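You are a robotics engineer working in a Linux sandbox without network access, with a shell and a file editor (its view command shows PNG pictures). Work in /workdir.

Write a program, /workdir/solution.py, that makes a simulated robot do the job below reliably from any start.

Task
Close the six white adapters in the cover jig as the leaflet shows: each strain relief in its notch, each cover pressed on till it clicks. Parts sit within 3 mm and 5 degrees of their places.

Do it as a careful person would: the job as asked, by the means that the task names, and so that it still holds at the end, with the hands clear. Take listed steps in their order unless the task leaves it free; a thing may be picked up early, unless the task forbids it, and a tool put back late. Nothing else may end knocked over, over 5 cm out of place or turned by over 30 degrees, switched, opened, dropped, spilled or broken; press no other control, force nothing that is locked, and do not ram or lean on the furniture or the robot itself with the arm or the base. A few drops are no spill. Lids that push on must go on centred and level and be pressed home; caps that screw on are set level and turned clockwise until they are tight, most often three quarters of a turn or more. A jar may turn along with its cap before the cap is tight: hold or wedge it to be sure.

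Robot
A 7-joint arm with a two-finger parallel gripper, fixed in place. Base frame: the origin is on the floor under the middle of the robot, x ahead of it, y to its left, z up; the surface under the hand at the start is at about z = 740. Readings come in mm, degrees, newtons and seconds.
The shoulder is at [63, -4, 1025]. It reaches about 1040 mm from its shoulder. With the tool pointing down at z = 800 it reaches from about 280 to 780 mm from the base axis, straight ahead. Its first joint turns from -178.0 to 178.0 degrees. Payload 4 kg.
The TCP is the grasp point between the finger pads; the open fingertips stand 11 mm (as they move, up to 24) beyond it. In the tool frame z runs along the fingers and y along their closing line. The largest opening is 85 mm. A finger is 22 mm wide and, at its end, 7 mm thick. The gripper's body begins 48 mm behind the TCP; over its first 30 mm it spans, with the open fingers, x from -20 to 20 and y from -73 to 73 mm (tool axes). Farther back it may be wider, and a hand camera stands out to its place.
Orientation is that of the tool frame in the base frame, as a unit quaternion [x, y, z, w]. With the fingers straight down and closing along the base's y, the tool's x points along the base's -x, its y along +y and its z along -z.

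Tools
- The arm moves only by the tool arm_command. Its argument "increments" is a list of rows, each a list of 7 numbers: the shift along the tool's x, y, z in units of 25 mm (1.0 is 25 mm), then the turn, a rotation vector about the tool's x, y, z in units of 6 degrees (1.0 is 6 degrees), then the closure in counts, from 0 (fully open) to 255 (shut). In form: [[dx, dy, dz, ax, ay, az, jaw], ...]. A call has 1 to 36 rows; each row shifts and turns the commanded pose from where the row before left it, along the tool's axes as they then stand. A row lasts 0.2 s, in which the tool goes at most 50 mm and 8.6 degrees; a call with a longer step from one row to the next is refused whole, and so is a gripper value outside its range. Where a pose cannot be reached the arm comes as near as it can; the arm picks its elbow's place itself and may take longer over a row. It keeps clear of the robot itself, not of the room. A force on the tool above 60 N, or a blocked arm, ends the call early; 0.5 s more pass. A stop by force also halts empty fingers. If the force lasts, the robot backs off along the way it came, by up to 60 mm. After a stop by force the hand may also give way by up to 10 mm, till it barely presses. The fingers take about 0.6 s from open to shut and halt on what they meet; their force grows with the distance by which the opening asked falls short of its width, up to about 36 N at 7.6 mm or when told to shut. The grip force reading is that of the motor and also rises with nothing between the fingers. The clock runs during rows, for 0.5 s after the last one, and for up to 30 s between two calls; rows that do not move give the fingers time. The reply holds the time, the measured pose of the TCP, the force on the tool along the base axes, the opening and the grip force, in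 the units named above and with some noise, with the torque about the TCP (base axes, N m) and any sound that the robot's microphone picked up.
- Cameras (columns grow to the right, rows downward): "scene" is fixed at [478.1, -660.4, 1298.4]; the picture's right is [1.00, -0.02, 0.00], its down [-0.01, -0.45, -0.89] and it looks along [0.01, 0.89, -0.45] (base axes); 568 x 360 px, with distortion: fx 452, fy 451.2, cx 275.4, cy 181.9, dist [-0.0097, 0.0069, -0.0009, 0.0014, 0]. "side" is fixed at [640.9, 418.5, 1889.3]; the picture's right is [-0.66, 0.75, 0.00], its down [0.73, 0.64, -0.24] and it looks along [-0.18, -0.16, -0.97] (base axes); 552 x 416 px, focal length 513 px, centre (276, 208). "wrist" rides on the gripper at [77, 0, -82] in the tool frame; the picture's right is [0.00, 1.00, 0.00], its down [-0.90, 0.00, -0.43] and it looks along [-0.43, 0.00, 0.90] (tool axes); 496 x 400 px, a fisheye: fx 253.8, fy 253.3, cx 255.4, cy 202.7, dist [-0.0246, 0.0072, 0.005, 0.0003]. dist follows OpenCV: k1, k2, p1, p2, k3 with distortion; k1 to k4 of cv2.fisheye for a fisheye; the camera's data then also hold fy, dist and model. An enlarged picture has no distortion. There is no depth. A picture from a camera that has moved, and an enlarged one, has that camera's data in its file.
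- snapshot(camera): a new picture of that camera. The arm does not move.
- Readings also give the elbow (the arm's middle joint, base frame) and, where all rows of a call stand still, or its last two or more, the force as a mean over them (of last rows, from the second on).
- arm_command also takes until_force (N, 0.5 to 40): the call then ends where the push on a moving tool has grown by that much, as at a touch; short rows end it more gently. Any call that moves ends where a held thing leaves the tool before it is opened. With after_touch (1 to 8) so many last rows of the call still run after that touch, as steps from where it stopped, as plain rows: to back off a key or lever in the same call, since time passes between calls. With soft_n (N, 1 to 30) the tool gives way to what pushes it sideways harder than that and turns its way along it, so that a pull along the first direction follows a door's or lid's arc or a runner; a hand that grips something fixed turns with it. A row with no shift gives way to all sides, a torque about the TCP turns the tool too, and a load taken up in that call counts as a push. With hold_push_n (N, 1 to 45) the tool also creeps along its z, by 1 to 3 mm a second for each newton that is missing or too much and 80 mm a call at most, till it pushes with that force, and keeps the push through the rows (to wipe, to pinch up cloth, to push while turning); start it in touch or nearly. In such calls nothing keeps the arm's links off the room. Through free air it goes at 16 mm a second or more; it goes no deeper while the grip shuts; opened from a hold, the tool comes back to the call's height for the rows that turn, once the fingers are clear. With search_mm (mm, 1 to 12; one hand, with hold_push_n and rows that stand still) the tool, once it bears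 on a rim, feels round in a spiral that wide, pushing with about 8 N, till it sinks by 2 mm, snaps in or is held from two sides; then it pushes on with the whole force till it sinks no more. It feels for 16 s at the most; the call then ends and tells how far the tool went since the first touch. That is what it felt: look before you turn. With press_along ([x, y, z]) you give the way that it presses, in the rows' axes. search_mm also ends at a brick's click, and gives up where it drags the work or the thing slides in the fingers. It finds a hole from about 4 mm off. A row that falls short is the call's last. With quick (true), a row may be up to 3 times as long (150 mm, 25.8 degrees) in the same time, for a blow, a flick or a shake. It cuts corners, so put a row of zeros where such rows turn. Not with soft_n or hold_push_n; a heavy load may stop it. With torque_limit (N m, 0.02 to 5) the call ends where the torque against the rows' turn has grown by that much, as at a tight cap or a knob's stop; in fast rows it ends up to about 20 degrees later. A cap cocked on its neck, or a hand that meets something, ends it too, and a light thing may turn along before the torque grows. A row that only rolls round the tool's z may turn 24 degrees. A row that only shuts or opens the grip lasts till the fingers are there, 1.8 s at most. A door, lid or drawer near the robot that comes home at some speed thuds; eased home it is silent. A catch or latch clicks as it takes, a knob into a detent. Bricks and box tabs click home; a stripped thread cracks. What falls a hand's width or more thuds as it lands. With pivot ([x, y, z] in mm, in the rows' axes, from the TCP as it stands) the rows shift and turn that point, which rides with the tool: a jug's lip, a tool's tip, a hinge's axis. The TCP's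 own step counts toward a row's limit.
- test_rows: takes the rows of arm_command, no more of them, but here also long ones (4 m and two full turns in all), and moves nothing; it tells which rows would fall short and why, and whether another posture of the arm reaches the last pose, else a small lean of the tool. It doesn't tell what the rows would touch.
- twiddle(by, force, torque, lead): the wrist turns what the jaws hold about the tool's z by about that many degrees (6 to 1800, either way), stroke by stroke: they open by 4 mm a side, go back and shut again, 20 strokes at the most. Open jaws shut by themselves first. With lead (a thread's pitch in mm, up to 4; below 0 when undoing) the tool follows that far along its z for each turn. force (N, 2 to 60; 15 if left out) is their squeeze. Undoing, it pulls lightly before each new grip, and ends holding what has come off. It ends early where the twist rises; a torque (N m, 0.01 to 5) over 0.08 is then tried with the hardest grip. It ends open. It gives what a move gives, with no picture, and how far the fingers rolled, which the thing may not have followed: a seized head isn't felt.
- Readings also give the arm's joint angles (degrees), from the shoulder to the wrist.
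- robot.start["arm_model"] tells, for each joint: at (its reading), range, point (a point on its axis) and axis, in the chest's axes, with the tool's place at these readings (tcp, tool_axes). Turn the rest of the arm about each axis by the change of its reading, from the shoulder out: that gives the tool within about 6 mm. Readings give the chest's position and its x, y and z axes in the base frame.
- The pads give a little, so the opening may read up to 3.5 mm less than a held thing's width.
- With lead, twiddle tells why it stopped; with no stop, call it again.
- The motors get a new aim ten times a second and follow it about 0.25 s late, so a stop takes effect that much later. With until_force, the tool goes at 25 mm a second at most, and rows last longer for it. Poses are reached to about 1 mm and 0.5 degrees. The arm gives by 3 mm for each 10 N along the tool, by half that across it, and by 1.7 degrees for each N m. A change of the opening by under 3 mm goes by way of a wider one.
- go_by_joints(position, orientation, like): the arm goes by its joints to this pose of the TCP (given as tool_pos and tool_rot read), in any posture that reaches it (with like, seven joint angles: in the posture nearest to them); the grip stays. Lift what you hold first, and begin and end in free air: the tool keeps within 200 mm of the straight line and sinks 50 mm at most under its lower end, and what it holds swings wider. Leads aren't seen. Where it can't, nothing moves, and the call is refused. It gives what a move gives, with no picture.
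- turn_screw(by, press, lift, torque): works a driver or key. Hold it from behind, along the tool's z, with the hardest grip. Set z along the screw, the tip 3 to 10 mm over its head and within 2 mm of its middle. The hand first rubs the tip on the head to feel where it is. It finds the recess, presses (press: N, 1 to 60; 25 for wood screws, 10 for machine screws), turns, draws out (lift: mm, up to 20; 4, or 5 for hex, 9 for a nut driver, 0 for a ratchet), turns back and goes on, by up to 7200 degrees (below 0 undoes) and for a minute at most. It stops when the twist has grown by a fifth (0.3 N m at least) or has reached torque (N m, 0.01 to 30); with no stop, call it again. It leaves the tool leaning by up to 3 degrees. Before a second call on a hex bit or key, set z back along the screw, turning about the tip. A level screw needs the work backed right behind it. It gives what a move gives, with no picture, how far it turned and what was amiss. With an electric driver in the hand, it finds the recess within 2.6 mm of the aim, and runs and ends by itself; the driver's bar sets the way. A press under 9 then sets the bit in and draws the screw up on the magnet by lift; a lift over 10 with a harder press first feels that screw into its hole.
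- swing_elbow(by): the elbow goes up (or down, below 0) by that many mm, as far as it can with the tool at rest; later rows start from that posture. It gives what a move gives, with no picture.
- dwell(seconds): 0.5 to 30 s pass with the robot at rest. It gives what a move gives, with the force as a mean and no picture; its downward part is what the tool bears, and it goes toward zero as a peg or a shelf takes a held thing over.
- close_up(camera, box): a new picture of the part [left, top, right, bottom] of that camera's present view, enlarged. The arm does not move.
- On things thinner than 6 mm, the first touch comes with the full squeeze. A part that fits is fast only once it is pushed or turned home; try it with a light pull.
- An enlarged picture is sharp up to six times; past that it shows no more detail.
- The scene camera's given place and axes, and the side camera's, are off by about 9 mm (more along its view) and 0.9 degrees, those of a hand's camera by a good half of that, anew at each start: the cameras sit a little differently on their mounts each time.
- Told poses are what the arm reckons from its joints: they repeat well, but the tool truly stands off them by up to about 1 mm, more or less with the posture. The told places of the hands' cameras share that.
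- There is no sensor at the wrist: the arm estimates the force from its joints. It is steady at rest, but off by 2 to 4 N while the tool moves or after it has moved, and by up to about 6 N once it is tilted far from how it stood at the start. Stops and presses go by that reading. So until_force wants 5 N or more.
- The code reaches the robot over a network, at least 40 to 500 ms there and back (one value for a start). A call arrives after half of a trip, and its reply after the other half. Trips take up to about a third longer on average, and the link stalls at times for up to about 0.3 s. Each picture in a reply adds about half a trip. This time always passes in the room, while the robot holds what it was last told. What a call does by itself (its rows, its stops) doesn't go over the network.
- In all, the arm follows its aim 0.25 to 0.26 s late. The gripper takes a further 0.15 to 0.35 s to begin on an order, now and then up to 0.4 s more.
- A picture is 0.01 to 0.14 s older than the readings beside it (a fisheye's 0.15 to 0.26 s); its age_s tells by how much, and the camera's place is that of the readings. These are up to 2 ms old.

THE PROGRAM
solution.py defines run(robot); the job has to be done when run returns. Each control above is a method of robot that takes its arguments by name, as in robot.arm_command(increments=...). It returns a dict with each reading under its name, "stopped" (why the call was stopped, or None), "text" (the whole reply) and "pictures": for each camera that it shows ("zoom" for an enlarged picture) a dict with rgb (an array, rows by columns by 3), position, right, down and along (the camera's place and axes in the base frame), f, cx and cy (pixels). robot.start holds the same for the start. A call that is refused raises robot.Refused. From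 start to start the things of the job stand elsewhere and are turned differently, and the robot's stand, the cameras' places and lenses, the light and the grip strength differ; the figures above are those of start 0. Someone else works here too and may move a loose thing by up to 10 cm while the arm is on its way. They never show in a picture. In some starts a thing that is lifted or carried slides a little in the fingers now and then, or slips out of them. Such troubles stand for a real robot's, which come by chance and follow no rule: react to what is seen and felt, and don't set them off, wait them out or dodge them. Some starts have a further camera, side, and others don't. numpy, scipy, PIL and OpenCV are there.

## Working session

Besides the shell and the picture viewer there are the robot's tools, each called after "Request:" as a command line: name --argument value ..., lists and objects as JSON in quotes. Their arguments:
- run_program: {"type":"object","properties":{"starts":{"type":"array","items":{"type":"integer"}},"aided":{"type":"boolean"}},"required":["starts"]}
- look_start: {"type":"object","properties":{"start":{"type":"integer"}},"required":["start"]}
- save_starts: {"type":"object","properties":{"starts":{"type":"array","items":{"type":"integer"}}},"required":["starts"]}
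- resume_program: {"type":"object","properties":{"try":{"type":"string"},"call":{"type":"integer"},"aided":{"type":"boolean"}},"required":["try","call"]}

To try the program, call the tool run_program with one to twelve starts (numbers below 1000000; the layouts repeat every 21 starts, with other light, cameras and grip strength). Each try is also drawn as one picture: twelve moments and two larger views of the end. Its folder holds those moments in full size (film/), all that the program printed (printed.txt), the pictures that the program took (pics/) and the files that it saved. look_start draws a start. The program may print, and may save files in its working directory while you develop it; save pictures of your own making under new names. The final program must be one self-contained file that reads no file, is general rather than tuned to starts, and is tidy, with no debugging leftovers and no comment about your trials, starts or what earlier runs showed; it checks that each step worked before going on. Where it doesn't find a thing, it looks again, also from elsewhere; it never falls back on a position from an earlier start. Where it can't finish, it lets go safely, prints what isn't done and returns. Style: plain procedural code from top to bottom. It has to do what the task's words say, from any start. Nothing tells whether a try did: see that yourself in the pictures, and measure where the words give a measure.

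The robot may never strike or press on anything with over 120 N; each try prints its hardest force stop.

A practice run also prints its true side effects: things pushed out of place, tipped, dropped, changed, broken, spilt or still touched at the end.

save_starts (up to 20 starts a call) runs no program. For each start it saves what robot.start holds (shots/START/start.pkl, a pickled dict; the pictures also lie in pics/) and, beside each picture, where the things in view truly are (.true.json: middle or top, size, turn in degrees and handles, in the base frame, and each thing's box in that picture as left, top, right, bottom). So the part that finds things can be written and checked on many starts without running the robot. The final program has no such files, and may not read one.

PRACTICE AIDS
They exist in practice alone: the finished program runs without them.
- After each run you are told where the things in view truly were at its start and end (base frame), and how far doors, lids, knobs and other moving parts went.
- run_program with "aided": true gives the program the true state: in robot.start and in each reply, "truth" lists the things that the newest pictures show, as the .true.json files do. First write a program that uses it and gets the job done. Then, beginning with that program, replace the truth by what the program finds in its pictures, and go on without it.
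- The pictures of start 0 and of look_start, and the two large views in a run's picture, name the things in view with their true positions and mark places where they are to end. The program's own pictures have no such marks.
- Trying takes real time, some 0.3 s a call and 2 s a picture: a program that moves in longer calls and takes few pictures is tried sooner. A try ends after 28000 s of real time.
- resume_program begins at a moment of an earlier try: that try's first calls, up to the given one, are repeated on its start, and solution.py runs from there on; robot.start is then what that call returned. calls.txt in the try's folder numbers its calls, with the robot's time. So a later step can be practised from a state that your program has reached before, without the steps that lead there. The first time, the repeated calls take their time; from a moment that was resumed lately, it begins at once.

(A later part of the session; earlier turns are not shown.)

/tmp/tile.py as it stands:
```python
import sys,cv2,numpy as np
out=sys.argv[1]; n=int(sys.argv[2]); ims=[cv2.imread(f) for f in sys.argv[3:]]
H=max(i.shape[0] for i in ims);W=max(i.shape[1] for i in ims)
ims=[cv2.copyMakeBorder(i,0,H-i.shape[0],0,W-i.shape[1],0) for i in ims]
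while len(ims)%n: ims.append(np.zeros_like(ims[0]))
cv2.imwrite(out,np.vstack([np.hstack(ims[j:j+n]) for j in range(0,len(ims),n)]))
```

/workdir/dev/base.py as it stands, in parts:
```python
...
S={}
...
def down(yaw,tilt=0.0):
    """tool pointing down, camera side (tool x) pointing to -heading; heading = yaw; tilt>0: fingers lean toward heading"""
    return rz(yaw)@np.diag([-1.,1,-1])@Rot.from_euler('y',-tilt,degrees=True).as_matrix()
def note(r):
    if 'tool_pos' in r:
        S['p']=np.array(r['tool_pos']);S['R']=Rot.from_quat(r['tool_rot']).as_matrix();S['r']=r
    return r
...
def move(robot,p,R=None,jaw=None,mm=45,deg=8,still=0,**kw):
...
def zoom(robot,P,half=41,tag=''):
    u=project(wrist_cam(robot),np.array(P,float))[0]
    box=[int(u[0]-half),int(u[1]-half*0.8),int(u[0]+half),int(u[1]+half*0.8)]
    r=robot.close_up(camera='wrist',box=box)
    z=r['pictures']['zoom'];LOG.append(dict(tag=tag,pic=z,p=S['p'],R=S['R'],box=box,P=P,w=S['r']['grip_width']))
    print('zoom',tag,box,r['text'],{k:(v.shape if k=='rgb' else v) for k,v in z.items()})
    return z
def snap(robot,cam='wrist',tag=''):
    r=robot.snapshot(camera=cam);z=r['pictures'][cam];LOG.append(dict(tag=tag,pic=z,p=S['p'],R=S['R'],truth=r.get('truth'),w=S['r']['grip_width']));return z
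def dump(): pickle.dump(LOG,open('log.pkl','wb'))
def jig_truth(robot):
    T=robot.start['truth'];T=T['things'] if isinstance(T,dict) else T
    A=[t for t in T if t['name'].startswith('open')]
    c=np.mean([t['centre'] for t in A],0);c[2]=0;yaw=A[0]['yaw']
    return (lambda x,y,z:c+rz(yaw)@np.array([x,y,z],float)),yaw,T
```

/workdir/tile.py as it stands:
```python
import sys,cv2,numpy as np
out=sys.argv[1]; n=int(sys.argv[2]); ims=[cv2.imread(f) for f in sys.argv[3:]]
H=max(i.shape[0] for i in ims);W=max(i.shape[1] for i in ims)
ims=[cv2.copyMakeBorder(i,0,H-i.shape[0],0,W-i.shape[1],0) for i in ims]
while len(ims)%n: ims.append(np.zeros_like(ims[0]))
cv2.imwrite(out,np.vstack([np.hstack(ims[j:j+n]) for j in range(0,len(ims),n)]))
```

Request:
run_program --starts '[1]' --aided true

```text
start 1: the program ran to its end; ended at 24 s after 24 calls; force stops 0; side effects: none; picture: runs/004_start1/film.png
truly, at the start (base frame, mm): open white adapter middle [260.0, 535.0, 764.0], turned -45.0 degrees; open white adapter middle [320.0, 474.0, 764.0], turned -45.0 degrees; open white adapter middle [381.0, 414.0, 764.0], turned -45.0 degrees; open white adapter middle [442.0, 353.0, 764.0], turned -45.0 degrees; open white adapter middle [503.0, 292.0, 764.0], turned -45.0 degrees; open white adapter middle [564.0, 231.0, 764.0], turned -45.0 degrees; white strain relief middle [212.0, 472.0, 753.0], turned -57.0 degrees; white strain relief middle [276.0, 407.0, 753.0], turned -35.0 degrees; white strain relief middle [334.0, 350.0, 753.0], turned -53.0 degrees; white strain relief middle [399.0, 285.0, 753.0], turned -31.0 degrees; white strain relief middle [455.0, 228.0, 753.0], turned -55.0 degrees; white strain relief middle [520.0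, 164.0, 753.0], turned -36.0 degrees; white adapter cover middle [52.0, 554.0, 749.0], turned 23.0 degrees; white adapter cover middle [151.0, 629.0, 749.0], turned 41.0 degrees; white adapter cover middle [266.0, 717.0, 749.0], turned -177.0 degrees; white adapter cover middle [608.0, 117.0, 749.0], turned -55.0 degrees
truly, at the end (base frame, mm): open white adapter middle [260.0, 535.0, 764.0], turned -45.0 degrees; open white adapter middle [320.0, 474.0, 764.0], turned -45.0 degrees; open white adapter middle [381.0, 414.0, 764.0], turned -45.0 degrees; open white adapter middle [442.0, 353.0, 764.0], turned -45.0 degrees; open white adapter middle [503.0, 292.0, 764.0], turned -45.0 degrees; open white adapter middle [564.0, 231.0, 764.0], turned -45.0 degrees; white strain relief middle [212.0, 472.0, 753.0], turned -57.0 degrees; white strain relief middle [276.0, 407.0, 753.0], turned -35.0 degrees; white strain relief middle [334.0, 350.0, 753.0], turned -53.0 degrees; white strain relief middle [399.0, 285.0, 753.0], turned -31.0 degrees; white strain relief middle [455.0, 228.0, 753.0], turned -55.0 degrees; white strain relief middle [520.0, 164.0, 753.0], turned -36.0 degrees; white adapter cover middle [52.0, 554.0, 749.0], turned 23.0 degrees; white adapter cover middle [151.0, 629.0, 749.0], turned 41.0 degrees; white adapter cover middle [266.0, 717.0, 749.0], turned -177.0 degrees; white adapter cover middle [608.0, 117.0, 749.0], turned -55.0 degrees
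48.8, 163.7] None 11.2
move [384.1 269.3 800. ] err [-0.7 -0.1 -0.4] [ 0.16  0.09 -0.18] F [1.0, 0.0, 1.1] w 85.2 0.0 j [48.3, 31.2, 14.5, 135.7, 43.7, -15.2, 142.7] None 13.3
zoom  [213, 188, 295, 254] 5.90 times; it has an f, cx and cy of its own {'position': array([310.2, 196. , 842.1]), 'right': array([-0.7085,  0.7057, -0.0068]), 'down': array([0.4467, 0.456 , 0.7697]), 'along': array([ 0.5462,  0.5424, -0.6384]), 'f': 1498.3, 'cx': 256.4, 'cy': 136.3, 'age_s': 0.246, 'rgb': (496, 496, 3)}
zoom  [217, 219, 299, 285] 5.76 times; it has an f, cx and cy of its own {'position': array([310.2, 196. , 842.1]), 'right': array([-0.7085,  0.7057, -0.0068]), 'down': array([0.4468, 0.456 , 0.7696]), 'along': array([ 0.5462,  0.5423, -0.6384]), 'f': 1461.5, 'cx': 231.8, 'cy': -48.9, 'age_s': 0.231, 'rgb': (496, 496, 3)}
move [405.3 290.5 850. ] err [ 0.4 -0.   0.4] [-0.15  0.06 -0.03] F [0.0, 0.1, 1.3] w 85.2 0.0 j [10.5, 41.9, -46.5, 100.4, 36.4, 54.1, 152.9] None 17.1
move [397.5 298.3 810. ] err [ 2.5 -3.1 14.3] [-0.3  -0.13 33.3 ] F [0.0, 1.4, 1.0] w 85.2 0.2 j [5.7, 95.5, -115.5, 101.7, 90.2, 116.1, 175.6] None 20.2
zoom  [218, 159, 300, 225] 5.93 times; it has an f, cx and cy of its own {'position': array([416.4, 220.5, 907.1]), 'right': array([-0.9791, -0.2035,  0.0028]), 'down': array([-0.1828,  0.8856,  0.427 ]), 'along': array([-0.0894,  0.4175, -0.9043]), 'f': 1505.4, 'cx': 225.5, 'cy': 313.6, 'age_s': 0.234, 'rgb': (496, 496, 3)}
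zoom  [186, 187, 268, 253] 5.82 times; it has an f, cx and cy of its own {'position': array([416.4, 220.5, 907.2]), 'right': array([-0.9791, -0.2034,  0.0026]), 'down': array([-0.1828,  0.8856,  0.427 ]), 'along': array([-0.0892,  0.4176, -0.9042]), 'f': 1477.4, 'cx': 421.2, 'cy': 142.0, 'age_s': 0.256, 'rgb': (496, 496, 3)}
move [397.5 298.3 810. ] err [ 2.5 -3.1 14.5] [-0.21  0.09 33.23] F [-0.1, 1.4, 0.8] w 0.0 26.7 j [5.7, 95.4, -115.4, 101.7, 90.2, 116.0, 175.5] None 23.1
time: 23.1
tool_pos: [400.0, 295.2, 824.5]
tool_rot: [0.776, -0.631, 0.0, 0.002]
contact_force: [-0.1, 1.4, 0.8]
moment: [-0.22, 0.06, 0.12]
grip_width: 0.0
grasp_force: 26.7
joint angles: [5.7, 95.4, -115.4, 101.7, 90.2, 116.0, 175.5]
elbow: [479.0, 27.0, 991.2]
out of reach, approached as far as the arm can: row 1 (row 1: joint 6, 7 at its end (1 is at the shoulder); short by 3.0 mm and 7.0 degrees)
joints allow a turn about the tool's z of: [350.0, 0.0]
chest position: [0.1, 0.1, 1024.8]
chest axes: [[1.0, 0.0, 0.0], [0.0, 1.0, 0.0], [0.0, 0.0, 1.0]]
```

```bash
cd /workdir; cut -c1-330 runs/004_start1/printed.txt | grep -v '^zoom' | head -12; ls runs/004_start1 runs/004_start1/pics; python3 tile.py my/a.png 4 $(ls runs/004_start1/pics/*.png | grep -v 000_)
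```

```text
move [ 369.2  340.7 1000. ] err [ 0.8 -0.3  0.6] [-0.09  0.21 -0.18] F [0.1, -0.7, 0.2] w 85.2 0.1 j [43.7, 23.2, -5.6, 85.9, 2.3, 71.2, 175.6] None 2.4
move [ 369.2  340.7 1000. ] err [-0.5 -0.1  0.2] [ 0.28 -0.38  0.44] F [0.9, 0.2, -0.3] w 85.2 0.0 j [44.1, 22.7, -5.5, 86.7, 2.6, 70.3, 174.6] None 3.9
move [440.7 325.9 830. ] err [-1.3  1.1 -1.1] [ 0.02  0.26 -0.28] F [0.0, 1.0, 1.0] w 85.2 0.0 j [28.8, 41.6, -19.2, 91.7, 16.5, 49.8, 171.0] None 5.7
move [405.3 290.5 800. ] err [-0.2 -0.3  0. ] [-0.26  0.02  0.23] F [0.9, 1.7, 0.4] w 85.2 0.0 j [21.6, 41.5, -27.6, 103.6, 27.0, 41.6, 161.0] None 8.6
move [405.3 290.5 850. ] err [1.3 0.2 0.4] [-0.12 -0.3  -0.28] F [0.8, 1.0, -0.3] w 85.2 0.0 j [19.3, 36.8, -31.2, 101.0, 24.3, 48.8, 163.7] None 11.2
move [384.1 269.3 800. ] err [-0.7 -0.1 -0.4] [ 0.16  0.09 -0.18] F [1.0, 0.0, 1.1] w 85.2 0.0 j [48.3, 31.2, 14.5, 135.7, 43.7, -15.2, 142.7] None 13.3
move [405.3 290.5 850. ] err [ 0.4 -0.   0.4] [-0.15  0.06 -0.03] F [0.0, 0.1, 1.3] w 85.2 0.0 j [10.5, 41.9, -46.5, 100.4, 36.4, 54.1, 152.9] None 17.1
move [397.5 298.3 810. ] err [ 2.5 -3.1 14.3] [-0.3  -0.13 33.3 ] F [0.0, 1.4, 1.0] w 85.2 0.2 j [5.7, 95.5, -115.5, 101.7, 90.2, 116.1, 175.6] None 20.2
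move [397.5 298.3 810. ] err [ 2.5 -3.1 14.5] [-0.21  0.09 33.23] F [-0.1, 1.4, 0.8] w 0.0 26.7 j [5.7, 95.4, -115.4, 101.7, 90.2, 116.0, 175.5] None 23.1
time: 23.1
tool_pos: [400.0, 295.2, 824.5]
tool_rot: [0.776, -0.631, 0.0, 0.002]
runs/004_start1:
calls.txt
film
film.png
log.pkl
pics
printed.txt
solution.py

runs/004_start1/pics:
000_scene.json
000_scene.png
000_side.json
000_side.png
000_wrist.json
000_wrist.png
002_wrist.json
002_wrist.png
006_wrist.json
006_wrist.png
007_zoom.json
007_zoom.png
008_zoom.json
008_zoom.png
009_zoom.json
009_zoom.png
011_wrist.json
011_wrist.png
012_zoom.json
012_zoom.png
013_zoom.json
013_zoom.png
017_wrist.json
017_wrist.png
018_zoom.json
018_zoom.png
019_zoom.json
019_zoom.png
023_wrist.json
023_wrist.png
024_zoom.json
024_zoom.png
025_zoom.json
025_zoom.png
028_wrist.json
028_wrist.png
```

View /workdir/my/a.png

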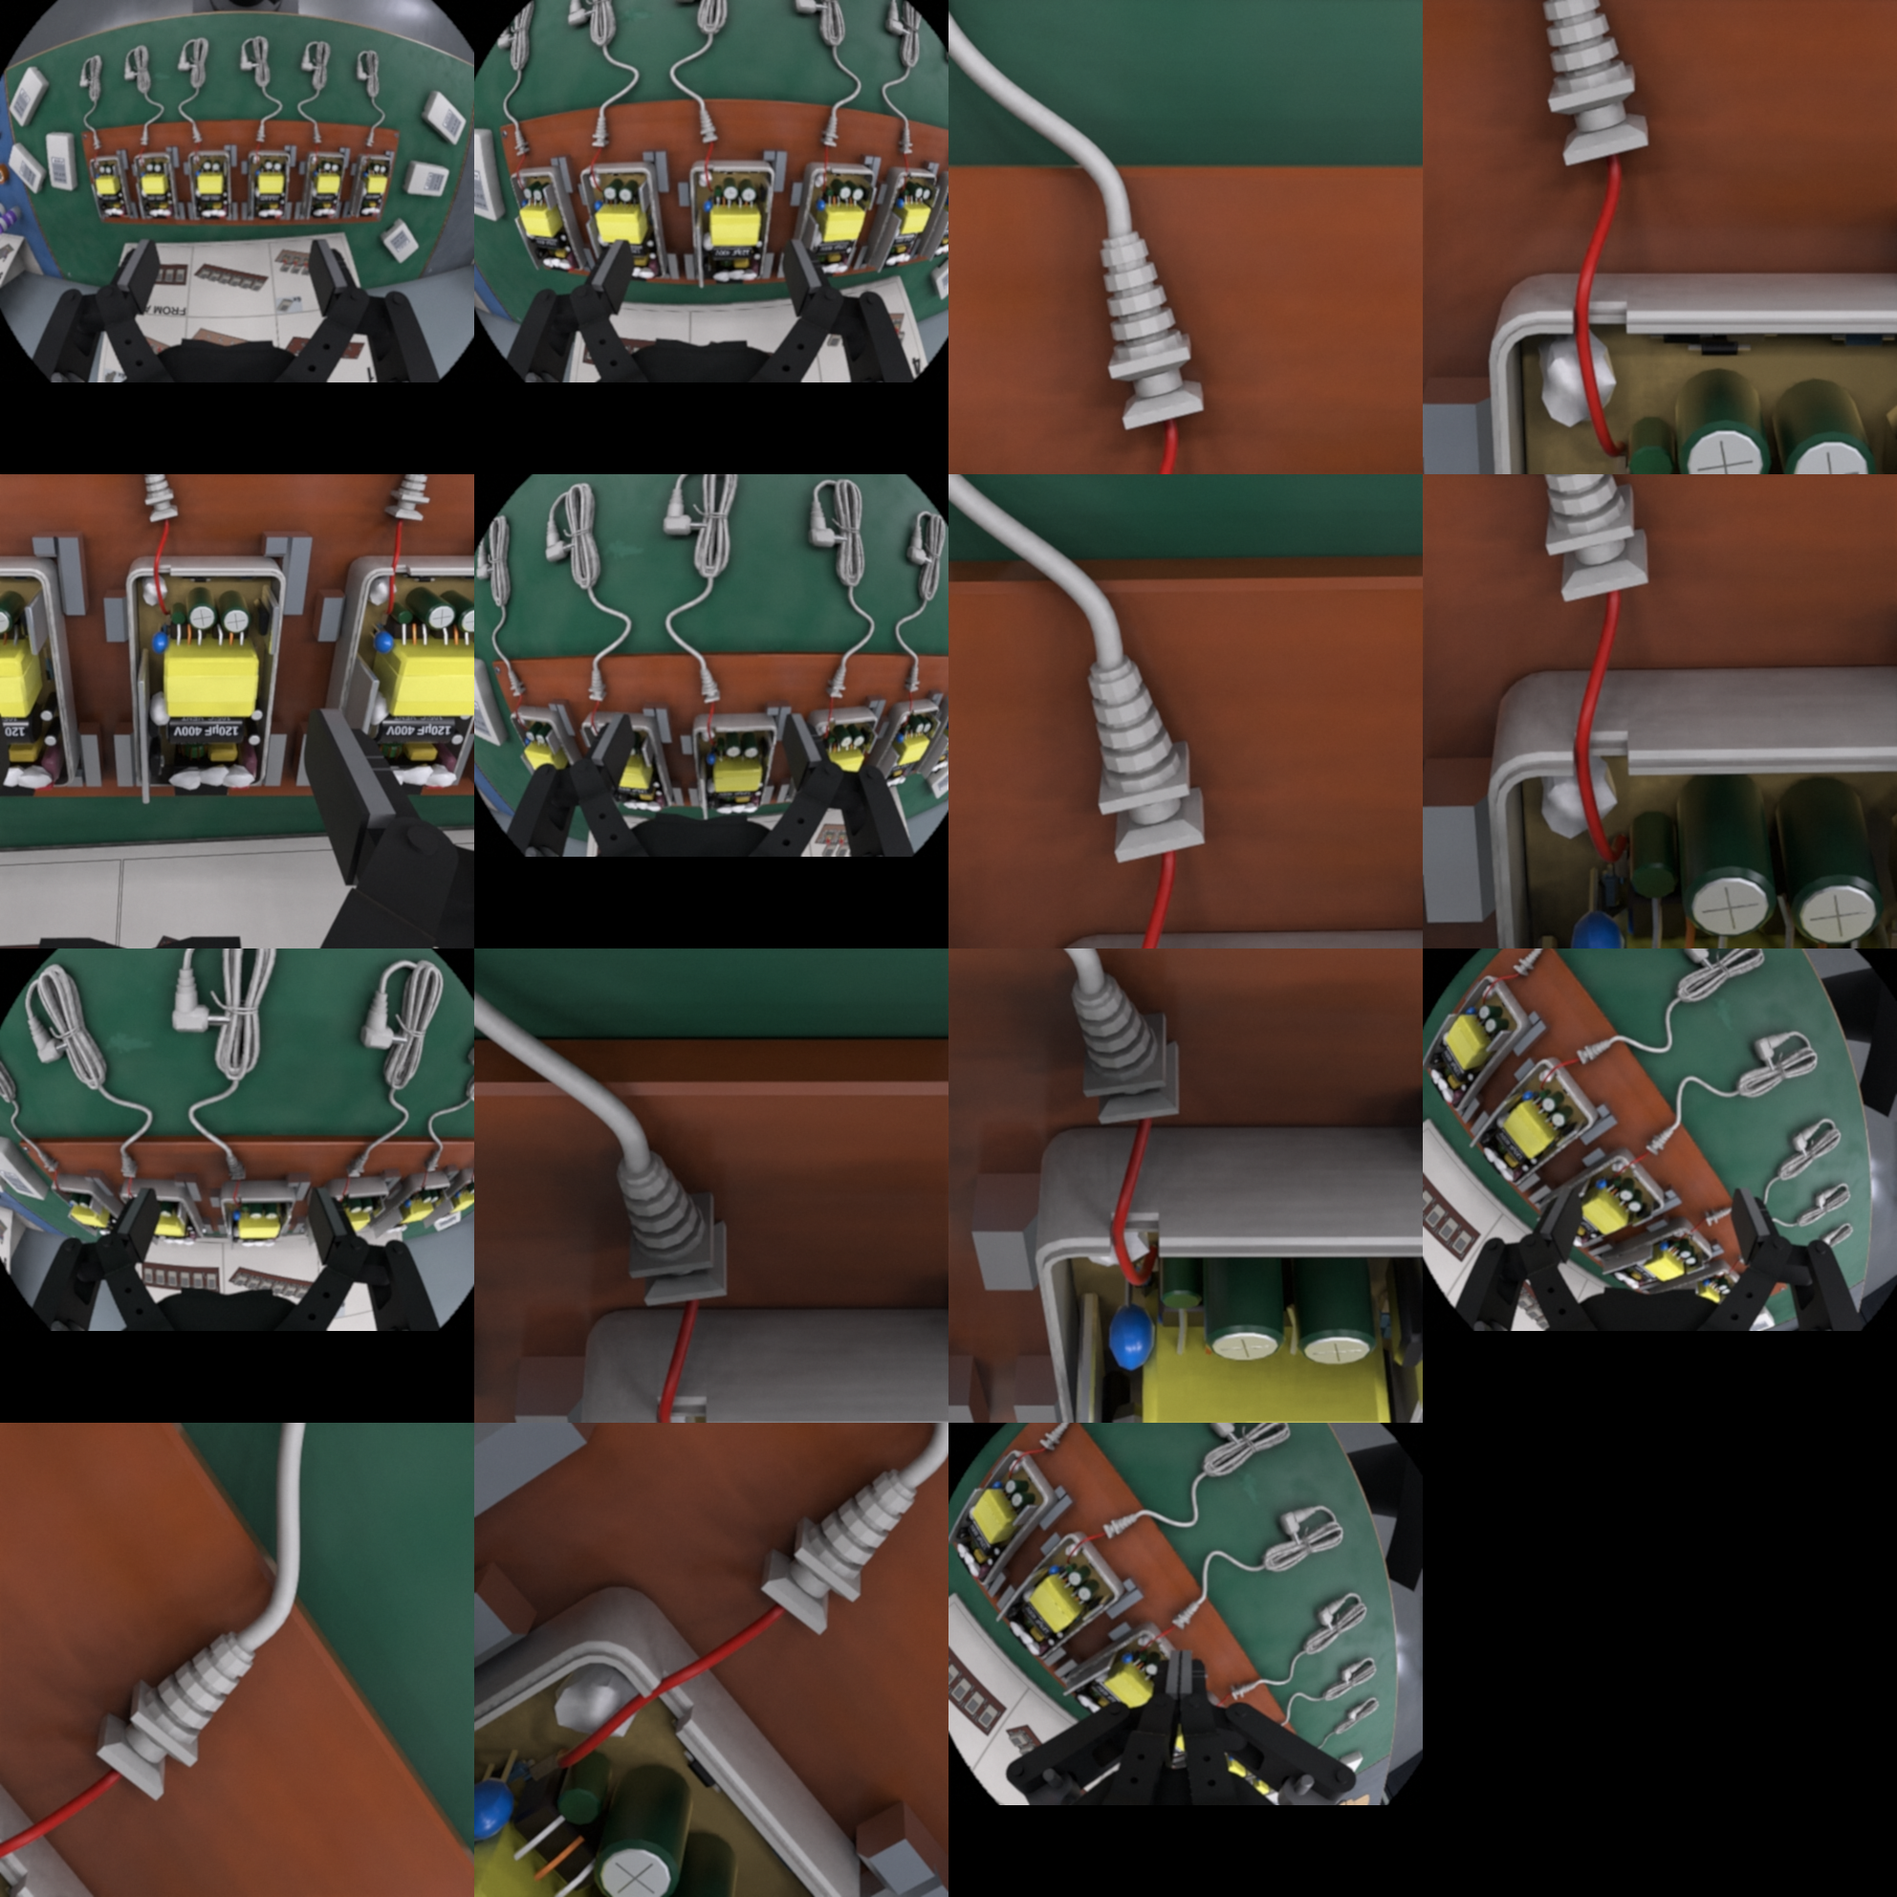

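```bash
cd /workdir; cat > /tmp/m.py <<'E'
import pickle, numpy as np, json,glob
from scipy.spatial.transform import Rotation as Rot
np.set_printoptions(precision=3,suppress=True,linewidth=150)
for i in range(0,20):
    s=pickle.load(open(f'shots/{i}/start.pkl','rb'));m=s['arm_model']
    # zero config
    P=np.array(m['point']);A=np.array(m['axis']);tcp=np.array(m['tcp']);R=np.array(m['tool_axes']).T
    for j in range(6,-1,-1):
        M=Rot.from_rotvec(-A[j]/np.linalg.norm(A[j])*m['at'][j],degrees=True).as_matrix()
        P[j+1:]=P[j]+(P[j+1:]-P[j])@M.T;A[j+1:]=A[j+1:]@M.T;tcp=P[j]+M@(tcp-P[j]);R=M@R
    if i<2: print(P,A,tcp,R,m['range'])
    c=s['pictures']['wrist'];R0=Rot.from_quat(s['tool_rot']).as_matrix()
    print(i,P[0],tcp,'cam',R0.T@(c['position']-s['tool_pos']),R0.T@c['along'],c['f'],c['cx'],c['cy'],c['dist'])
E
python3 /tmp/m.py; python3 tile.py my/a.png 3 runs/004_start1/film/0[3579]*.png runs/004_start1/film/1*.png
```

```text
[[  60.       0.    -128.4  ]
 [  59.983   -5.42     0.   ]
 [  59.95   -11.787  210.404]
 [  59.965   -5.369  420.805]
 [  59.975    0.992  629.308]
 [  60.02     1.122  735.2  ]
 [  60.044    1.409  902.6  ]] [[ 0.  0.  1.]
 [ 0.  1.  0.]
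 [ 0.  0. -1.]
 [ 0.  1.  0.]
 [ 0.  0. -1.]
 [ 0.  1. -0.]
 [ 0. -0. -1.]] [  60.12    1.45 1044.7 ] [[-1. -0. -0.]
 [ 0. -1.  0.]
 [-0.  0.  1.]] [[-175.0, 175.0], [-126.0, 126.0], [-175.0, 175.0], [2.0, 145.0], [-175.0, 175.0], [-117.0, 117.0], [-175.0, 175.0]]
0 [  60.     0.  -128.4] [  60.12    1.45 1044.7 ] cam [ 76.6  -0.4 -82.5] [-0.43  -0.     0.903] 253.8 255.4 202.7 [-0.025  0.007  0.005  0.   ]
[[  60.       0.    -128.4  ]
 [  60.045   -5.401    0.   ]
 [  59.988  -11.784  210.316]
 [  60.01    -5.364  420.698]
 [  59.929    1.01   629.072]
 [  59.965    1.176  735.089]
 [  60.016    1.351  902.489]] [[ 0.  0.  1.]
 [ 0.  1.  0.]
 [ 0.  0. -1.]
 [-0.  1. -0.]
 [ 0.  0. -1.]
 [ 0.  1.  0.]
 [ 0. -0. -1.]] [  60.051    1.312 1044.589] [[-1. -0. -0.]
 [ 0. -1.  0.]
 [-0.  0.  1.]] [[-175.0, 175.0], [-126.0, 126.0], [-175.0, 175.0], [2.0, 145.0], [-175.0, 175.0], [-117.0, 117.0], [-175.0, 175.0]]
1 [  60.     0.  -128.4] [  60.051    1.312 1044.589] cam [ 76.5   0.3 -82.4] [-0.431 -0.     0.902] 253.8 255.4 202.7 [-0.025  0.007  0.005  0.   ]
2 [  60.     0.  -128.4] [  60.045    1.453 1044.538] cam [ 76.465  -0.347 -82.147] [-0.432 -0.001  0.902] 253.8 255.4 202.7 [-0.025  0.007  0.005  0.   ]
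3 [  60.     0.  -128.4] [  59.958    1.378 1044.59 ] cam [ 76.5  -0.7 -82.3] [-0.431  0.001  0.902] 253.8 255.4 202.7 [-0.025  0.007  0.005  0.   ]
4 [  60.     0.  -128.4] [  59.98     1.289 1044.565] cam [ 76.765   0.7   -82.347] [-0.43   0.002  0.903] 253.8 255.4 202.7 [-0.025  0.007  0.005  0.   ]
5 [  60.     0.  -128.4] [  60.055    1.446 1044.617] cam [ 76.501  -0.412 -82.299] [-0.43   0.001  0.903] 253.8 255.4 202.7 [-0.025  0.007  0.005  0.   ]
6 [  60.     0.  -128.4] [  59.809    1.391 1044.565] cam [ 76.1    -0.035 -82.5  ] [-0.429 -0.     0.903] 253.8 255.4 202.7 [-0.025  0.007  0.005  0.   ]
7 [  60.     0.  -128.4] [  59.752    1.33  1044.575] cam [ 77.6   0.  -82.5] [-0.43   0.     0.903] 253.8 255.4 202.7 [-0.025  0.007  0.005  0.   ]
8 [  60.     0.  -128.4] [  59.831    1.188 1044.661] cam [ 77.1   0.7 -82.8] [-0.431 -0.001  0.903] 253.8 255.4 202.7 [-0.025  0.007  0.005  0.   ]
9 [  60.     0.  -128.4] [  59.974    1.301 1044.638] cam [ 77.7   0.  -82.3] [-0.429  0.     0.903] 253.8 255.4 202.7 [-0.025  0.007  0.005  0.   ]
10 [  60.     0.  -128.4] [  59.821    1.356 1044.612] cam [ 76.734   0.654 -82.354] [-0.431 -0.001  0.903] 253.8 255.4 202.7 [-0.025  0.007  0.005  0.   ]
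11 [  60.     0.  -128.4] [  59.901    1.288 1044.598] cam [ 77.7   0.7 -81.7] [-0.429  0.001  0.903] 253.8 255.4 202.7 [-0.025  0.007  0.005  0.   ]
12 [  60.     0.  -128.4] [  59.906    1.413 1044.666] cam [ 76.134  -0.387 -82.553] [-0.43  -0.001  0.903] 253.8 255.4 202.7 [-0.025  0.007  0.005  0.   ]
13 [  60.     0.  -128.4] [  59.961    1.426 1044.556] cam [ 76.499   0.753 -82.3  ] [-0.429 -0.001  0.903] 253.8 255.4 202.7 [-0.025  0.007  0.005  0.   ]
14 [  60.     0.  -128.4] [  59.776    1.352 1044.62 ] cam [ 76.899   0.754 -82.5  ] [-0.429  0.001  0.903] 253.8 255.4 202.7 [-0.025  0.007  0.005  0.   ]
15 [  60.     0.  -128.4] [  60.124    1.379 1044.653] cam [ 77.735  -0.2   -82.456] [-0.43   0.     0.903] 253.8 255.4 202.7 [-0.025  0.007  0.005  0.   ]
16 [  60.     0.  -128.4] [  60.067    1.431 1044.655] cam [ 77.335   0.2   -82.655] [-0.431  0.001  0.902] 253.8 255.4 202.7 [-0.025  0.007  0.005  0.   ]
17 [  60.     0.  -128.4] [  60.051    1.389 1044.637] cam [ 77.4    -0.035 -82.3  ] [-0.429 -0.001  0.903] 253.8 255.4 202.7 [-0.025  0.007  0.005  0.   ]
18 [  60.     0.  -128.4] [  59.971    1.365 1044.599] cam [ 77.399   0.555 -82.3  ] [-0.43  -0.001  0.903] 253.8 255.4 202.7 [-0.025  0.007  0.005  0.   ]
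19 [  60.     0.  -128.4] [  59.949    1.347 1044.669] cam [ 76.665  -0.231 -81.746] [-0.43   0.001  0.903] 253.8 255.4 202.7 [-0.025  0.007  0.005  0.   ]
```

View /workdir/runs/004_start1/film.png

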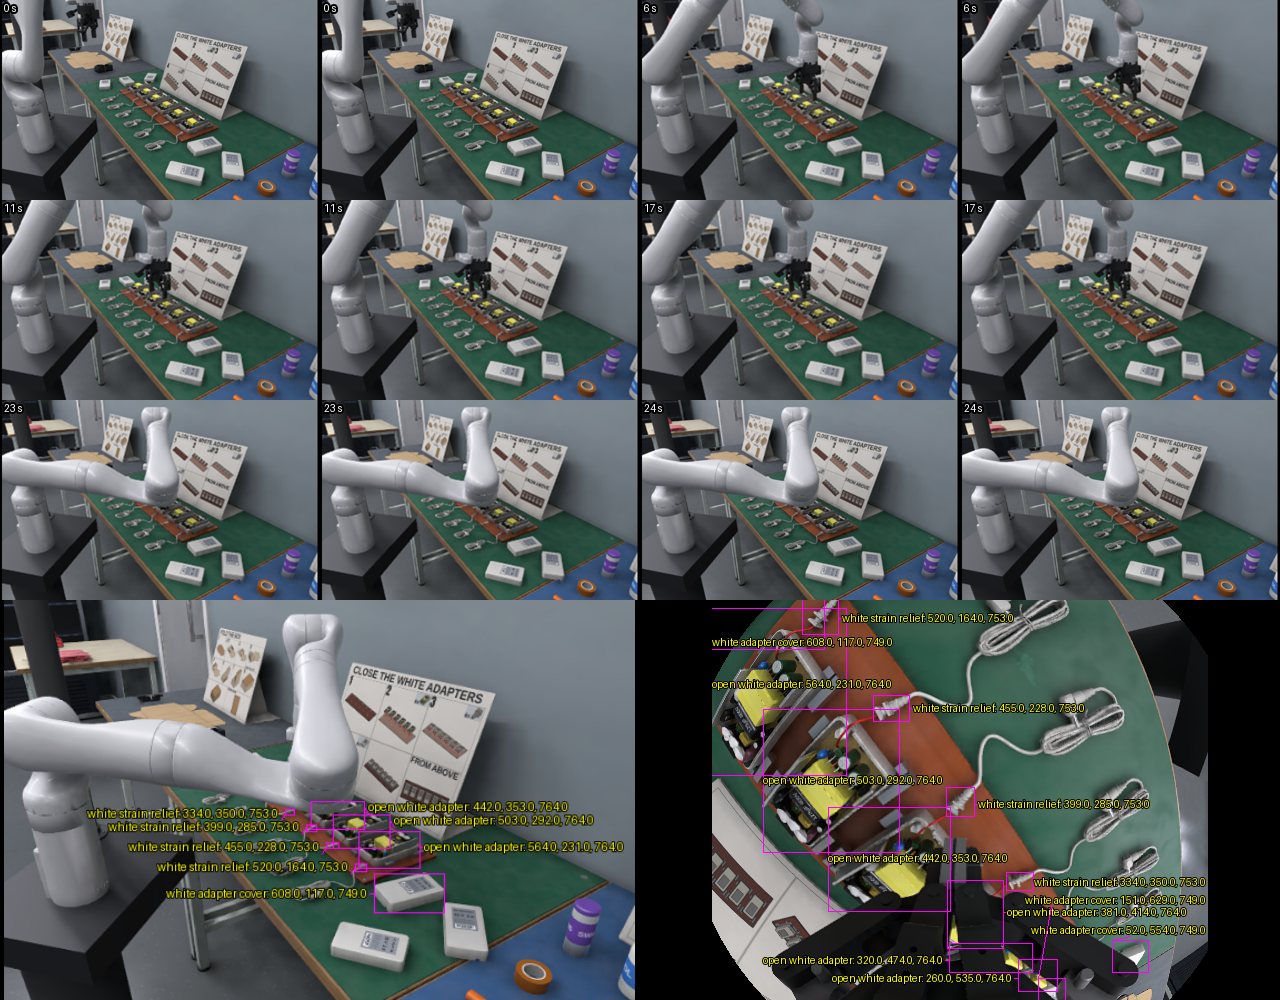

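```bash
cd /workdir; cat > /tmp/m.py <<'E'
import pickle, numpy as np
np.set_printoptions(precision=3,suppress=True,linewidth=150)
for l in pickle.load(open('runs/004_start1/log.pkl','rb')):
    c=l['pic'];R0=l['R']
    print(l['p'],R0.T@(c['position']-l['p']),R0.T@c['along'],R0.T@c['right'],l.get('box'),c['f'],c['cx'],c['cy'])
E
python3 /tmp/m.py
cat >> dev/base.py <<'E'
def roll(robot,deg):
    n=int(np.ceil(abs(deg)/20))
    r=note(robot.arm_command(increments=[[0,0,0,0,0,deg/n/6,S.get('jaw',0)]]*n));print('roll',r['joint angles'],r['stopped'])
def far(h,tilt=0,side=0):
    """camera on the heading side; tilt>0 leans the fingers toward heading"""
    return down(h+180,-tilt)@Rot.from_euler('x',side,degrees=True).as_matrix()
E
cat > dev/e2.py <<'E'
def run(robot):
    note(robot.start)
    J,yaw,T=jig_truth(robot)
    h=yaw+90
    p=J(0,-120,1000)
    r=note(robot.go_by_joints(position=list(p),orientation=list(Rot.from_matrix(far(h)).as_quat()),like=[45,20,0,90,0,70,0]));print(r['text'])
    snap(robot)
    tgt=J(43,-10,764)
    for (x,y,z,dh,t,sd) in [(43,-80,900,0,0,0),(43,-80,830,0,0,0),(0,-80,830,0,0,0),(90,-80,830,0,0,0),(43,-120,830,0,0,0),(43,-30,830,0,0,0),
        (43,-40,840,45,0,0),(43,-20,840,90,0,0),(43,-40,840,-45,0,0),(43,-20,840,-90,0,0),(43,-60,840,0,25,0),(43,-60,840,0,-15,0),(43,-60,840,0,0,25),(43,-60,840,0,0,-25),(43,-100,820,0,50,0)]:
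        move(robot,J(x,y,z),far(h+dh,t,sd),still=2)
        zoom(robot,tgt,110,'cal')
    move(robot,J(43,-80,900),far(h));
    move(robot,J(61,-79,800),far(h),still=2);snap(robot)
    zoom(robot,J(61,-79,753));zoom(robot,J(58,-52,760))
    robot.close_up(camera='scene',box=[220,80,380,240])
    dump()
E
cat dev/base.py dev/e2.py > solution.py
```

```text
[ 370.   340.4 1000.6] [ 76.53    0.363 -82.117] [-0.431 -0.001  0.902] [0.    1.    0.002] None 253.8 255.4 202.7
[439.4 327.  828.9] [ 76.67   -0.708 -82.559] [-0.43  -0.001  0.903] [0.001 1.    0.001] None 253.8 255.4 202.7
[439.4 327.  828.9] [ 76.882  -0.636 -82.658] [-0.431 -0.001  0.902] [0.001 1.    0.001] [211, 85, 293, 151] 1399.3 268.6 750.0
[439.4 327.  828.9] [ 76.812  -0.566 -82.858] [-0.431 -0.001  0.902] [0.001 1.    0.001] [216, 130, 298, 195] 1475.1 237.8 490.4
[439.4 327.  828.9] [ 76.812  -0.566 -82.758] [-0.431 -0.001  0.902] [0.001 1.    0.001] [169, 154, 389, 330] 473.4 186.1 151.3
[405.1 290.2 800. ] [ 75.896  -0.569 -82.579] [-0.43   0.     0.903] [0.001 1.    0.   ] None 253.8 255.4 202.7
[405.1 290.2 800. ] [ 75.684  -0.498 -82.478] [-0.429  0.     0.903] [0.001 1.    0.   ] [213, 179, 295, 244] 1507.7 256.4 194.0
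[405.1 290.2 800. ] [ 75.755  -0.428 -82.378] [-0.429  0.     0.903] [ 0.001  1.    -0.   ] [218, 223, 300, 289] 1454.8 225.5 -72.1
[383.4 269.2 799.6] [ 76.05    0.088 -82.181] [-0.43  -0.001  0.903] [0.002 1.    0.002] None 253.8 255.4 202.7
[383.4 269.2 799.6] [ 75.987   0.017 -82.151] [-0.429 -0.002  0.903] [0.001 1.    0.003] [213, 188, 295, 254] 1498.3 256.4 136.3
[383.4 269.2 799.6] [ 75.987   0.017 -82.151] [-0.429 -0.002  0.903] [0.001 1.    0.003] [217, 219, 299, 285] 1461.5 231.8 -48.9
[400.  295.2 824.3] [ 76.426  -0.451 -82.748] [-0.427 -0.002  0.904] [0.001 1.    0.002] None 253.8 255.4 202.7
[400.  295.2 824.3] [ 76.426  -0.451 -82.848] [-0.426 -0.002  0.905] [0.001 1.    0.003] [218, 159, 300, 225] 1505.4 225.5 313.6
[400.  295.2 824.3] [ 76.426  -0.45  -82.948] [-0.426 -0.002  0.904] [0.001 1.    0.003] [186, 187, 268, 253] 1477.4 421.2 142.0
[400.  295.2 824.5] [ 76.683  -0.565 -82.409] [-0.429 -0.     0.903] [-0.  1.  0.] None 253.8 255.4 202.7
```

Request:
run_program --starts '[1]' --aided true

```text
start 1: the program crashed; ended at 16 s after 12 calls; force stops 0; side effects: none; picture: runs/005_start1/film.png
truly, at the start (base frame, mm): open white adapter middle [260.0, 535.0, 764.0], turned -45.0 degrees; open white adapter middle [320.0, 474.0, 764.0], turned -45.0 degrees; open white adapter middle [381.0, 414.0, 764.0], turned -45.0 degrees; open white adapter middle [442.0, 353.0, 764.0], turned -45.0 degrees; open white adapter middle [503.0, 292.0, 764.0], turned -45.0 degrees; open white adapter middle [564.0, 231.0, 764.0], turned -45.0 degrees; white strain relief middle [212.0, 472.0, 753.0], turned -57.0 degrees; white strain relief middle [276.0, 407.0, 753.0], turned -35.0 degrees; white strain relief middle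 [334.0, 350.0, 753.0], turned -53.0 degrees; white strain relief middle [399.0, 285.0, 753.0], turned -31.0 degrees; white strain relief middle [455.0, 228.0, 753.0], turned -55.0 degrees; white strain relief middle [520.0, 164.0, 753.0], turned -36.0 degrees; white adapter cover middle [52.0, 554.0, 749.0], turned 23.0 degrees; white adapter cover middle [151.0, 629.0, 749.0], turned 41.0 degrees; white adapter cover middle [266.0, 717.0, 749.0], turned -177.0 degrees; white adapter cover middle [608.0, 117.0, 749.0], turned -55.0 degrees
truly, at the end (base frame, mm): open white adapter middle [260.0, 535.0, 764.0], turned -45.0 degrees; open white adapter middle [320.0, 474.0, 764.0], turned -45.0 degrees; open white adapter middle [381.0, 414.0, 764.0], turned -45.0 degrees; open white adapter middle [442.0, 353.0, 764.0], turned -45.0 degrees; open white adapter middle [503.0, 292.0, 764.0], turned -45.0 degrees; open white adapter middle [564.0, 231.0, 764.0], turned -45.0 degrees; white strain relief middle [212.0, 472.0, 753.0], turned -57.0 degrees; white strain relief middle [276.0, 407.0, 753.0], turned -35.0 degrees; white strain relief middle [334.0, 350.0, 753.0], turned -53.0 degrees; white strain relief middle [399.0, 285.0, 753.0], turned -31.0 degrees; white strain relief middle [455.0, 228.0, 753.0], turned -55.0 degrees; white strain relief middle [520.0, 164.0, 753.0], turned -36.0 degrees; white adapter cover middle [52.0, 554.0, 749.0], turned 23.0 degrees; white adapter cover middle [151.0, 629.0, 749.0], turned 41.0 degrees; white adapter cover middle [266.0, 717.0, 749.0], turned -177.0 degrees; white adapter cover middle [608.0, 117.0, 749.0], turned -55.0 degrees
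position': array([440.7, 351. , 983. ]), 'right': array([ 0.7081, -0.7061,  0.0024]), 'down': array([-0.6383, -0.6387,  0.4298]), 'along': array([-0.3019, -0.3059, -0.9029]), 'f': 408.6, 'cx': 251.7, 'cy': 479.4, 'age_s': 0.239, 'rgb': (496, 496, 3)}
move [385.5 296.2 830. ] err [-0.9  0.   0.3] [-0.04  0.11 -0.03] F [0.2, -0.1, 1.3] w 85.2 0.1 j [39.9, 33.6, -3.4, 105.2, 3.0, 41.3, 0.1] None 9.9
zoom cal [146, 12, 366, 188] 1.62 times; it has an f, cx and cy of its own {'position': array([439.3, 350.8, 912.8]), 'right': array([ 0.7081, -0.7061,  0.0023]), 'down': array([-0.6383, -0.6388,  0.4295]), 'along': array([-0.3017, -0.3056, -0.903 ]), 'f': 411.2, 'cx': 246.2, 'cy': 475.3, 'age_s': 0.24, 'rgb': (496, 496, 3)}
move [355.1 326.6 830. ] err [ 0.5 -0.2 -0.5] [-0.04  0.11 -0.03] F [-0.1, 0.2, 0.7] w 85.2 0.0 j [45.4, 33.7, -3.3, 105.0, 2.9, 41.3, -5.3] None 11.7
zoom cal [217, 16, 437, 192] 1.42 times; it has an f, cx and cy of its own {'position': array([410.5, 381.2, 912.1]), 'right': array([ 0.7084, -0.7058,  0.002 ]), 'down': array([-0.638 , -0.639 ,  0.4296]), 'along': array([-0.3019, -0.3056, -0.903 ]), 'f': 360.6, 'cx': 68.8, 'cy': 475.5, 'age_s': 0.231, 'rgb': (496, 496, 3)}
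move [418.7 263.  830. ] err [0.2 0.  0.2] [ 0.24 -0.27 -0.13] F [-0.6, -0.2, 0.5] w 85.2 0.1 j [33.3, 34.3, -4.0, 103.7, 3.1, 42.5, 6.2] None 13.8
zoom cal [66, 16, 286, 192] 1.37 times; it has an f, cx and cy of its own {'position': array([473.9, 317.7, 912.1]), 'right': array([ 0.7088, -0.7054, -0.0014]), 'down': array([-0.6345, -0.6385,  0.4356]), 'along': array([-0.3083, -0.3078, -0.9001]), 'f': 348.5, 'cx': 442.8, 'cy': 474.0, 'age_s': 0.243, 'rgb': (496, 496, 3)}
move [357.2 267.9 830. ] err [ 0.7 -0.1  0. ] [-0.15  0.06 -0.03] F [1.0, 1.4, 0.7] w 85.2 0.0 j [39.0, 30.0, -3.9, 112.7, 3.4, 37.3, -0.1] None 15.8
Traceback (most recent call last):
  File "solution.py", line 79, in run
    zoom(robot,tgt,110,'cal')
    ~~~~^^^^^^^^^^^^^^^^^^^^^
  File "solution.py", line 50, in zoom
    r=robot.close_up(camera='wrist',box=box)
Refused: -52 is not a number from 0 to 400
```

Request:
run_program --starts '[1]' --aided true

```text
start 1: the program ran to its end; ended at 56 s after 40 calls; force stops 0; side effects: none; picture: runs/006_start1/film.png
truly, at the start (base frame, mm): open white adapter middle [260.0, 535.0, 764.0], turned -45.0 degrees; open white adapter middle [320.0, 474.0, 764.0], turned -45.0 degrees; open white adapter middle [381.0, 414.0, 764.0], turned -45.0 degrees; open white adapter middle [442.0, 353.0, 764.0], turned -45.0 degrees; open white adapter middle [503.0, 292.0, 764.0], turned -45.0 degrees; open white adapter middle [564.0, 231.0, 764.0], turned -45.0 degrees; white strain relief middle [212.0, 472.0, 753.0], turned -57.0 degrees; white strain relief middle [276.0, 407.0, 753.0], turned -35.0 degrees; white strain relief middle [334.0, 350.0, 753.0], turned -53.0 degrees; white strain relief middle [399.0, 285.0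, 753.0], turned -31.0 degrees; white strain relief middle [455.0, 228.0, 753.0], turned -55.0 degrees; white strain relief middle [520.0, 164.0, 753.0], turned -36.0 degrees; white adapter cover middle [52.0, 554.0, 749.0], turned 23.0 degrees; white adapter cover middle [151.0, 629.0, 749.0], turned 41.0 degrees; white adapter cover middle [266.0, 717.0, 749.0], turned -177.0 degrees; white adapter cover middle [608.0, 117.0, 749.0], turned -55.0 degrees
truly, at the end (base frame, mm): open white adapter middle [260.0, 535.0, 764.0], turned -45.0 degrees; open white adapter middle [320.0, 474.0, 764.0], turned -45.0 degrees; open white adapter middle [381.0, 414.0, 764.0], turned -45.0 degrees; open white adapter middle [442.0, 353.0, 764.0], turned -45.0 degrees; open white adapter middle [503.0, 292.0, 764.0], turned -45.0 degrees; open white adapter middle [564.0, 231.0, 764.0], turned -45.0 degrees; white strain relief middle [212.0, 472.0, 753.0], turned -57.0 degrees; white strain relief middle [276.0, 407.0, 753.0], turned -35.0 degrees; white strain relief middle [334.0, 350.0, 753.0], turned -53.0 degrees; white strain relief middle [399.0, 285.0, 753.0], turned -31.0 degrees; white strain relief middle [455.0, 228.0, 753.0], turned -55.0 degrees; white strain relief middle [520.0, 164.0, 753.0], turned -36.0 degrees; white adapter cover middle [52.0, 554.0, 749.0], turned 23.0 degrees; white adapter cover middle [151.0, 629.0, 749.0], turned 41.0 degrees; white adapter cover middle [266.0, 717.0, 749.0], turned -177.0 degrees; white adapter cover middle [608.0, 117.0, 749.0], turned -55.0 degrees
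.7, -3.0, 107.2, 2.4, 40.2, 0.5] None 15.9
zoom cal [175, 19, 335, 179] 582.8
move [420.9 331.5 830. ] err [-0.1  1.  -0.2] [ 0.11  0.04 -0.28] F [0.1, 0.0, 0.2] w 85.2 0.0 j [40.5, 38.5, -3.0, 94.8, 2.5, 46.7, 0.7] None 18.0
zoom cal [176, 117, 336, 277] 725.8
move [413.8 324.5 840. ] err [-0.2 -0.1  1.3] [-0.41 -0.08 -0.  ] F [0.6, 0.8, -0.8] w 85.2 0.1 j [32.6, 37.4, -15.5, 96.3, 13.1, 47.8, 36.3] None 20.9
zoom cal [195, 103, 355, 263] 707.4
move [427.9 338.6 840. ] err [ 0.7 -0.2 -0.5] [0.24 0.27 0.03] F [0.1, 0.5, 0.5] w 85.2 0.1 j [25.4, 42.3, -27.9, 91.1, 22.9, 52.7, 73.8] None 23.7
zoom cal [175, 123, 335, 283] 728.0
move [413.8 324.5 840. ] err [-0.6 -0.3 -0.3] [ 0.06  0.15 -0.13] F [0.1, 1.0, 0.3] w 85.2 0.1 j [39.6, 36.5, -4.2, 96.6, 3.3, 46.9, -0.1] None 27.8
zoom cal [175, 96, 335, 256] 707.4
move [413.8 324.5 840. ] err [-0.3 -0.2 -0.5] [-0.   -0.23 -0.11] F [0.4, 0.7, 0.5] w 85.2 0.0 j [47.4, 36.5, 7.9, 96.7, -6.5, 47.4, -36.6] None 30.7
zoom cal [153, 104, 313, 264] 704.8
move [427.9 338.6 840. ] err [0.3 0.4 0.1] [0.24 0.27 0.39] F [0.2, -0.3, 0.1] w 85.2 0.0 j [56.3, 39.4, 21.8, 93.0, -17.3, 50.8, -73.5] None 33.5
zoom cal [176, 124, 336, 284] 728.0
move [399.6 310.3 840. ] err [-0.1 -0.3  0.4] [-0.22  0.02 -0.09] F [1.3, -1.3, 0.3] w 85.2 0.1 j [38.2, 26.6, -4.1, 126.6, 14.9, 1.8, -11.2] None 37.6
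zoom cal [174, 112, 334, 272] 721.4
move [399.6 310.3 840. ] err [ 0.1  0.5 -0.4] [ 0.   -0.04 -0.06] F [0.4, 0.9, 0.1] w 85.2 0.0 j [37.4, 44.3, -9.2, 83.3, 7.0, 68.1, -3.3] None 40.5
zoom cal [175, 42, 335, 202] 639.1
move [399.6 310.3 840. ] err [ 0.3 -0.7  0.1] [ 0.12 -0.01 -0.19] F [-0.9, 1.2, -0.1] w 85.2 0.1 j [11.2, 42.5, -24.3, 96.4, -10.5, 50.7, 21.8] None 42.9
zoom cal [226, 70, 386, 230] 640.8
move [399.6 310.3 840. ] err [ 0.6  0.6 -0.4] [-0.07 -0.12 -0.07] F [0.9, 0.0, 0.8] w 85.2 0.0 j [63.5, 38.7, 7.9, 99.3, 25.5, 50.9, -29.8] None 45.9
zoom cal [123, 71, 283, 231] 640.4
move [399.6 310.3 840. ] err [-0.   0.5  0.7] [-2.93 -6.2  -1.25] F [0.2, -1.0, 1.0] w 85.2 0.0 j [68.2, 36.2, 33.5, 144.9, 20.4, -43.8, -23.9] None 49.4
zoom cal [169, 148, 329, 308] 707.9
move [385.5 296.2 900. ] err [-0.7 -1.2 -0.3] [-0.04  0.11 -0.03] F [0.4, -0.1, -0.8] w 85.2 0.1 j [23.0, 29.8, -27.9, 100.1, 16.6, 54.2, -12.6] None 52.8
move [398.9 284.2 800. ] err [-0.3  0.2 -0.1] [-0.11 -0.04 -0.03] F [-0.2, 1.2, 0.7] w 85.2 0.1 j [25.1, 39.5, -22.2, 105.5, 22.5, 39.3, -15.3] None 54.6
zoom  [214, 183, 296, 265] 1488.9
zoom  [208, 145, 290, 227] 1491.3
```

```bash
cd /workdir; python3 tile.py my/a.png 4 $(ls runs/006_start1/pics/*.png | grep -v 000_ | head -16);  python3 tile.py my/b.png 3 $(ls runs/006_start1/pics/*.png | grep -v 000_ | tail -5)
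```

```text
(no output)
```

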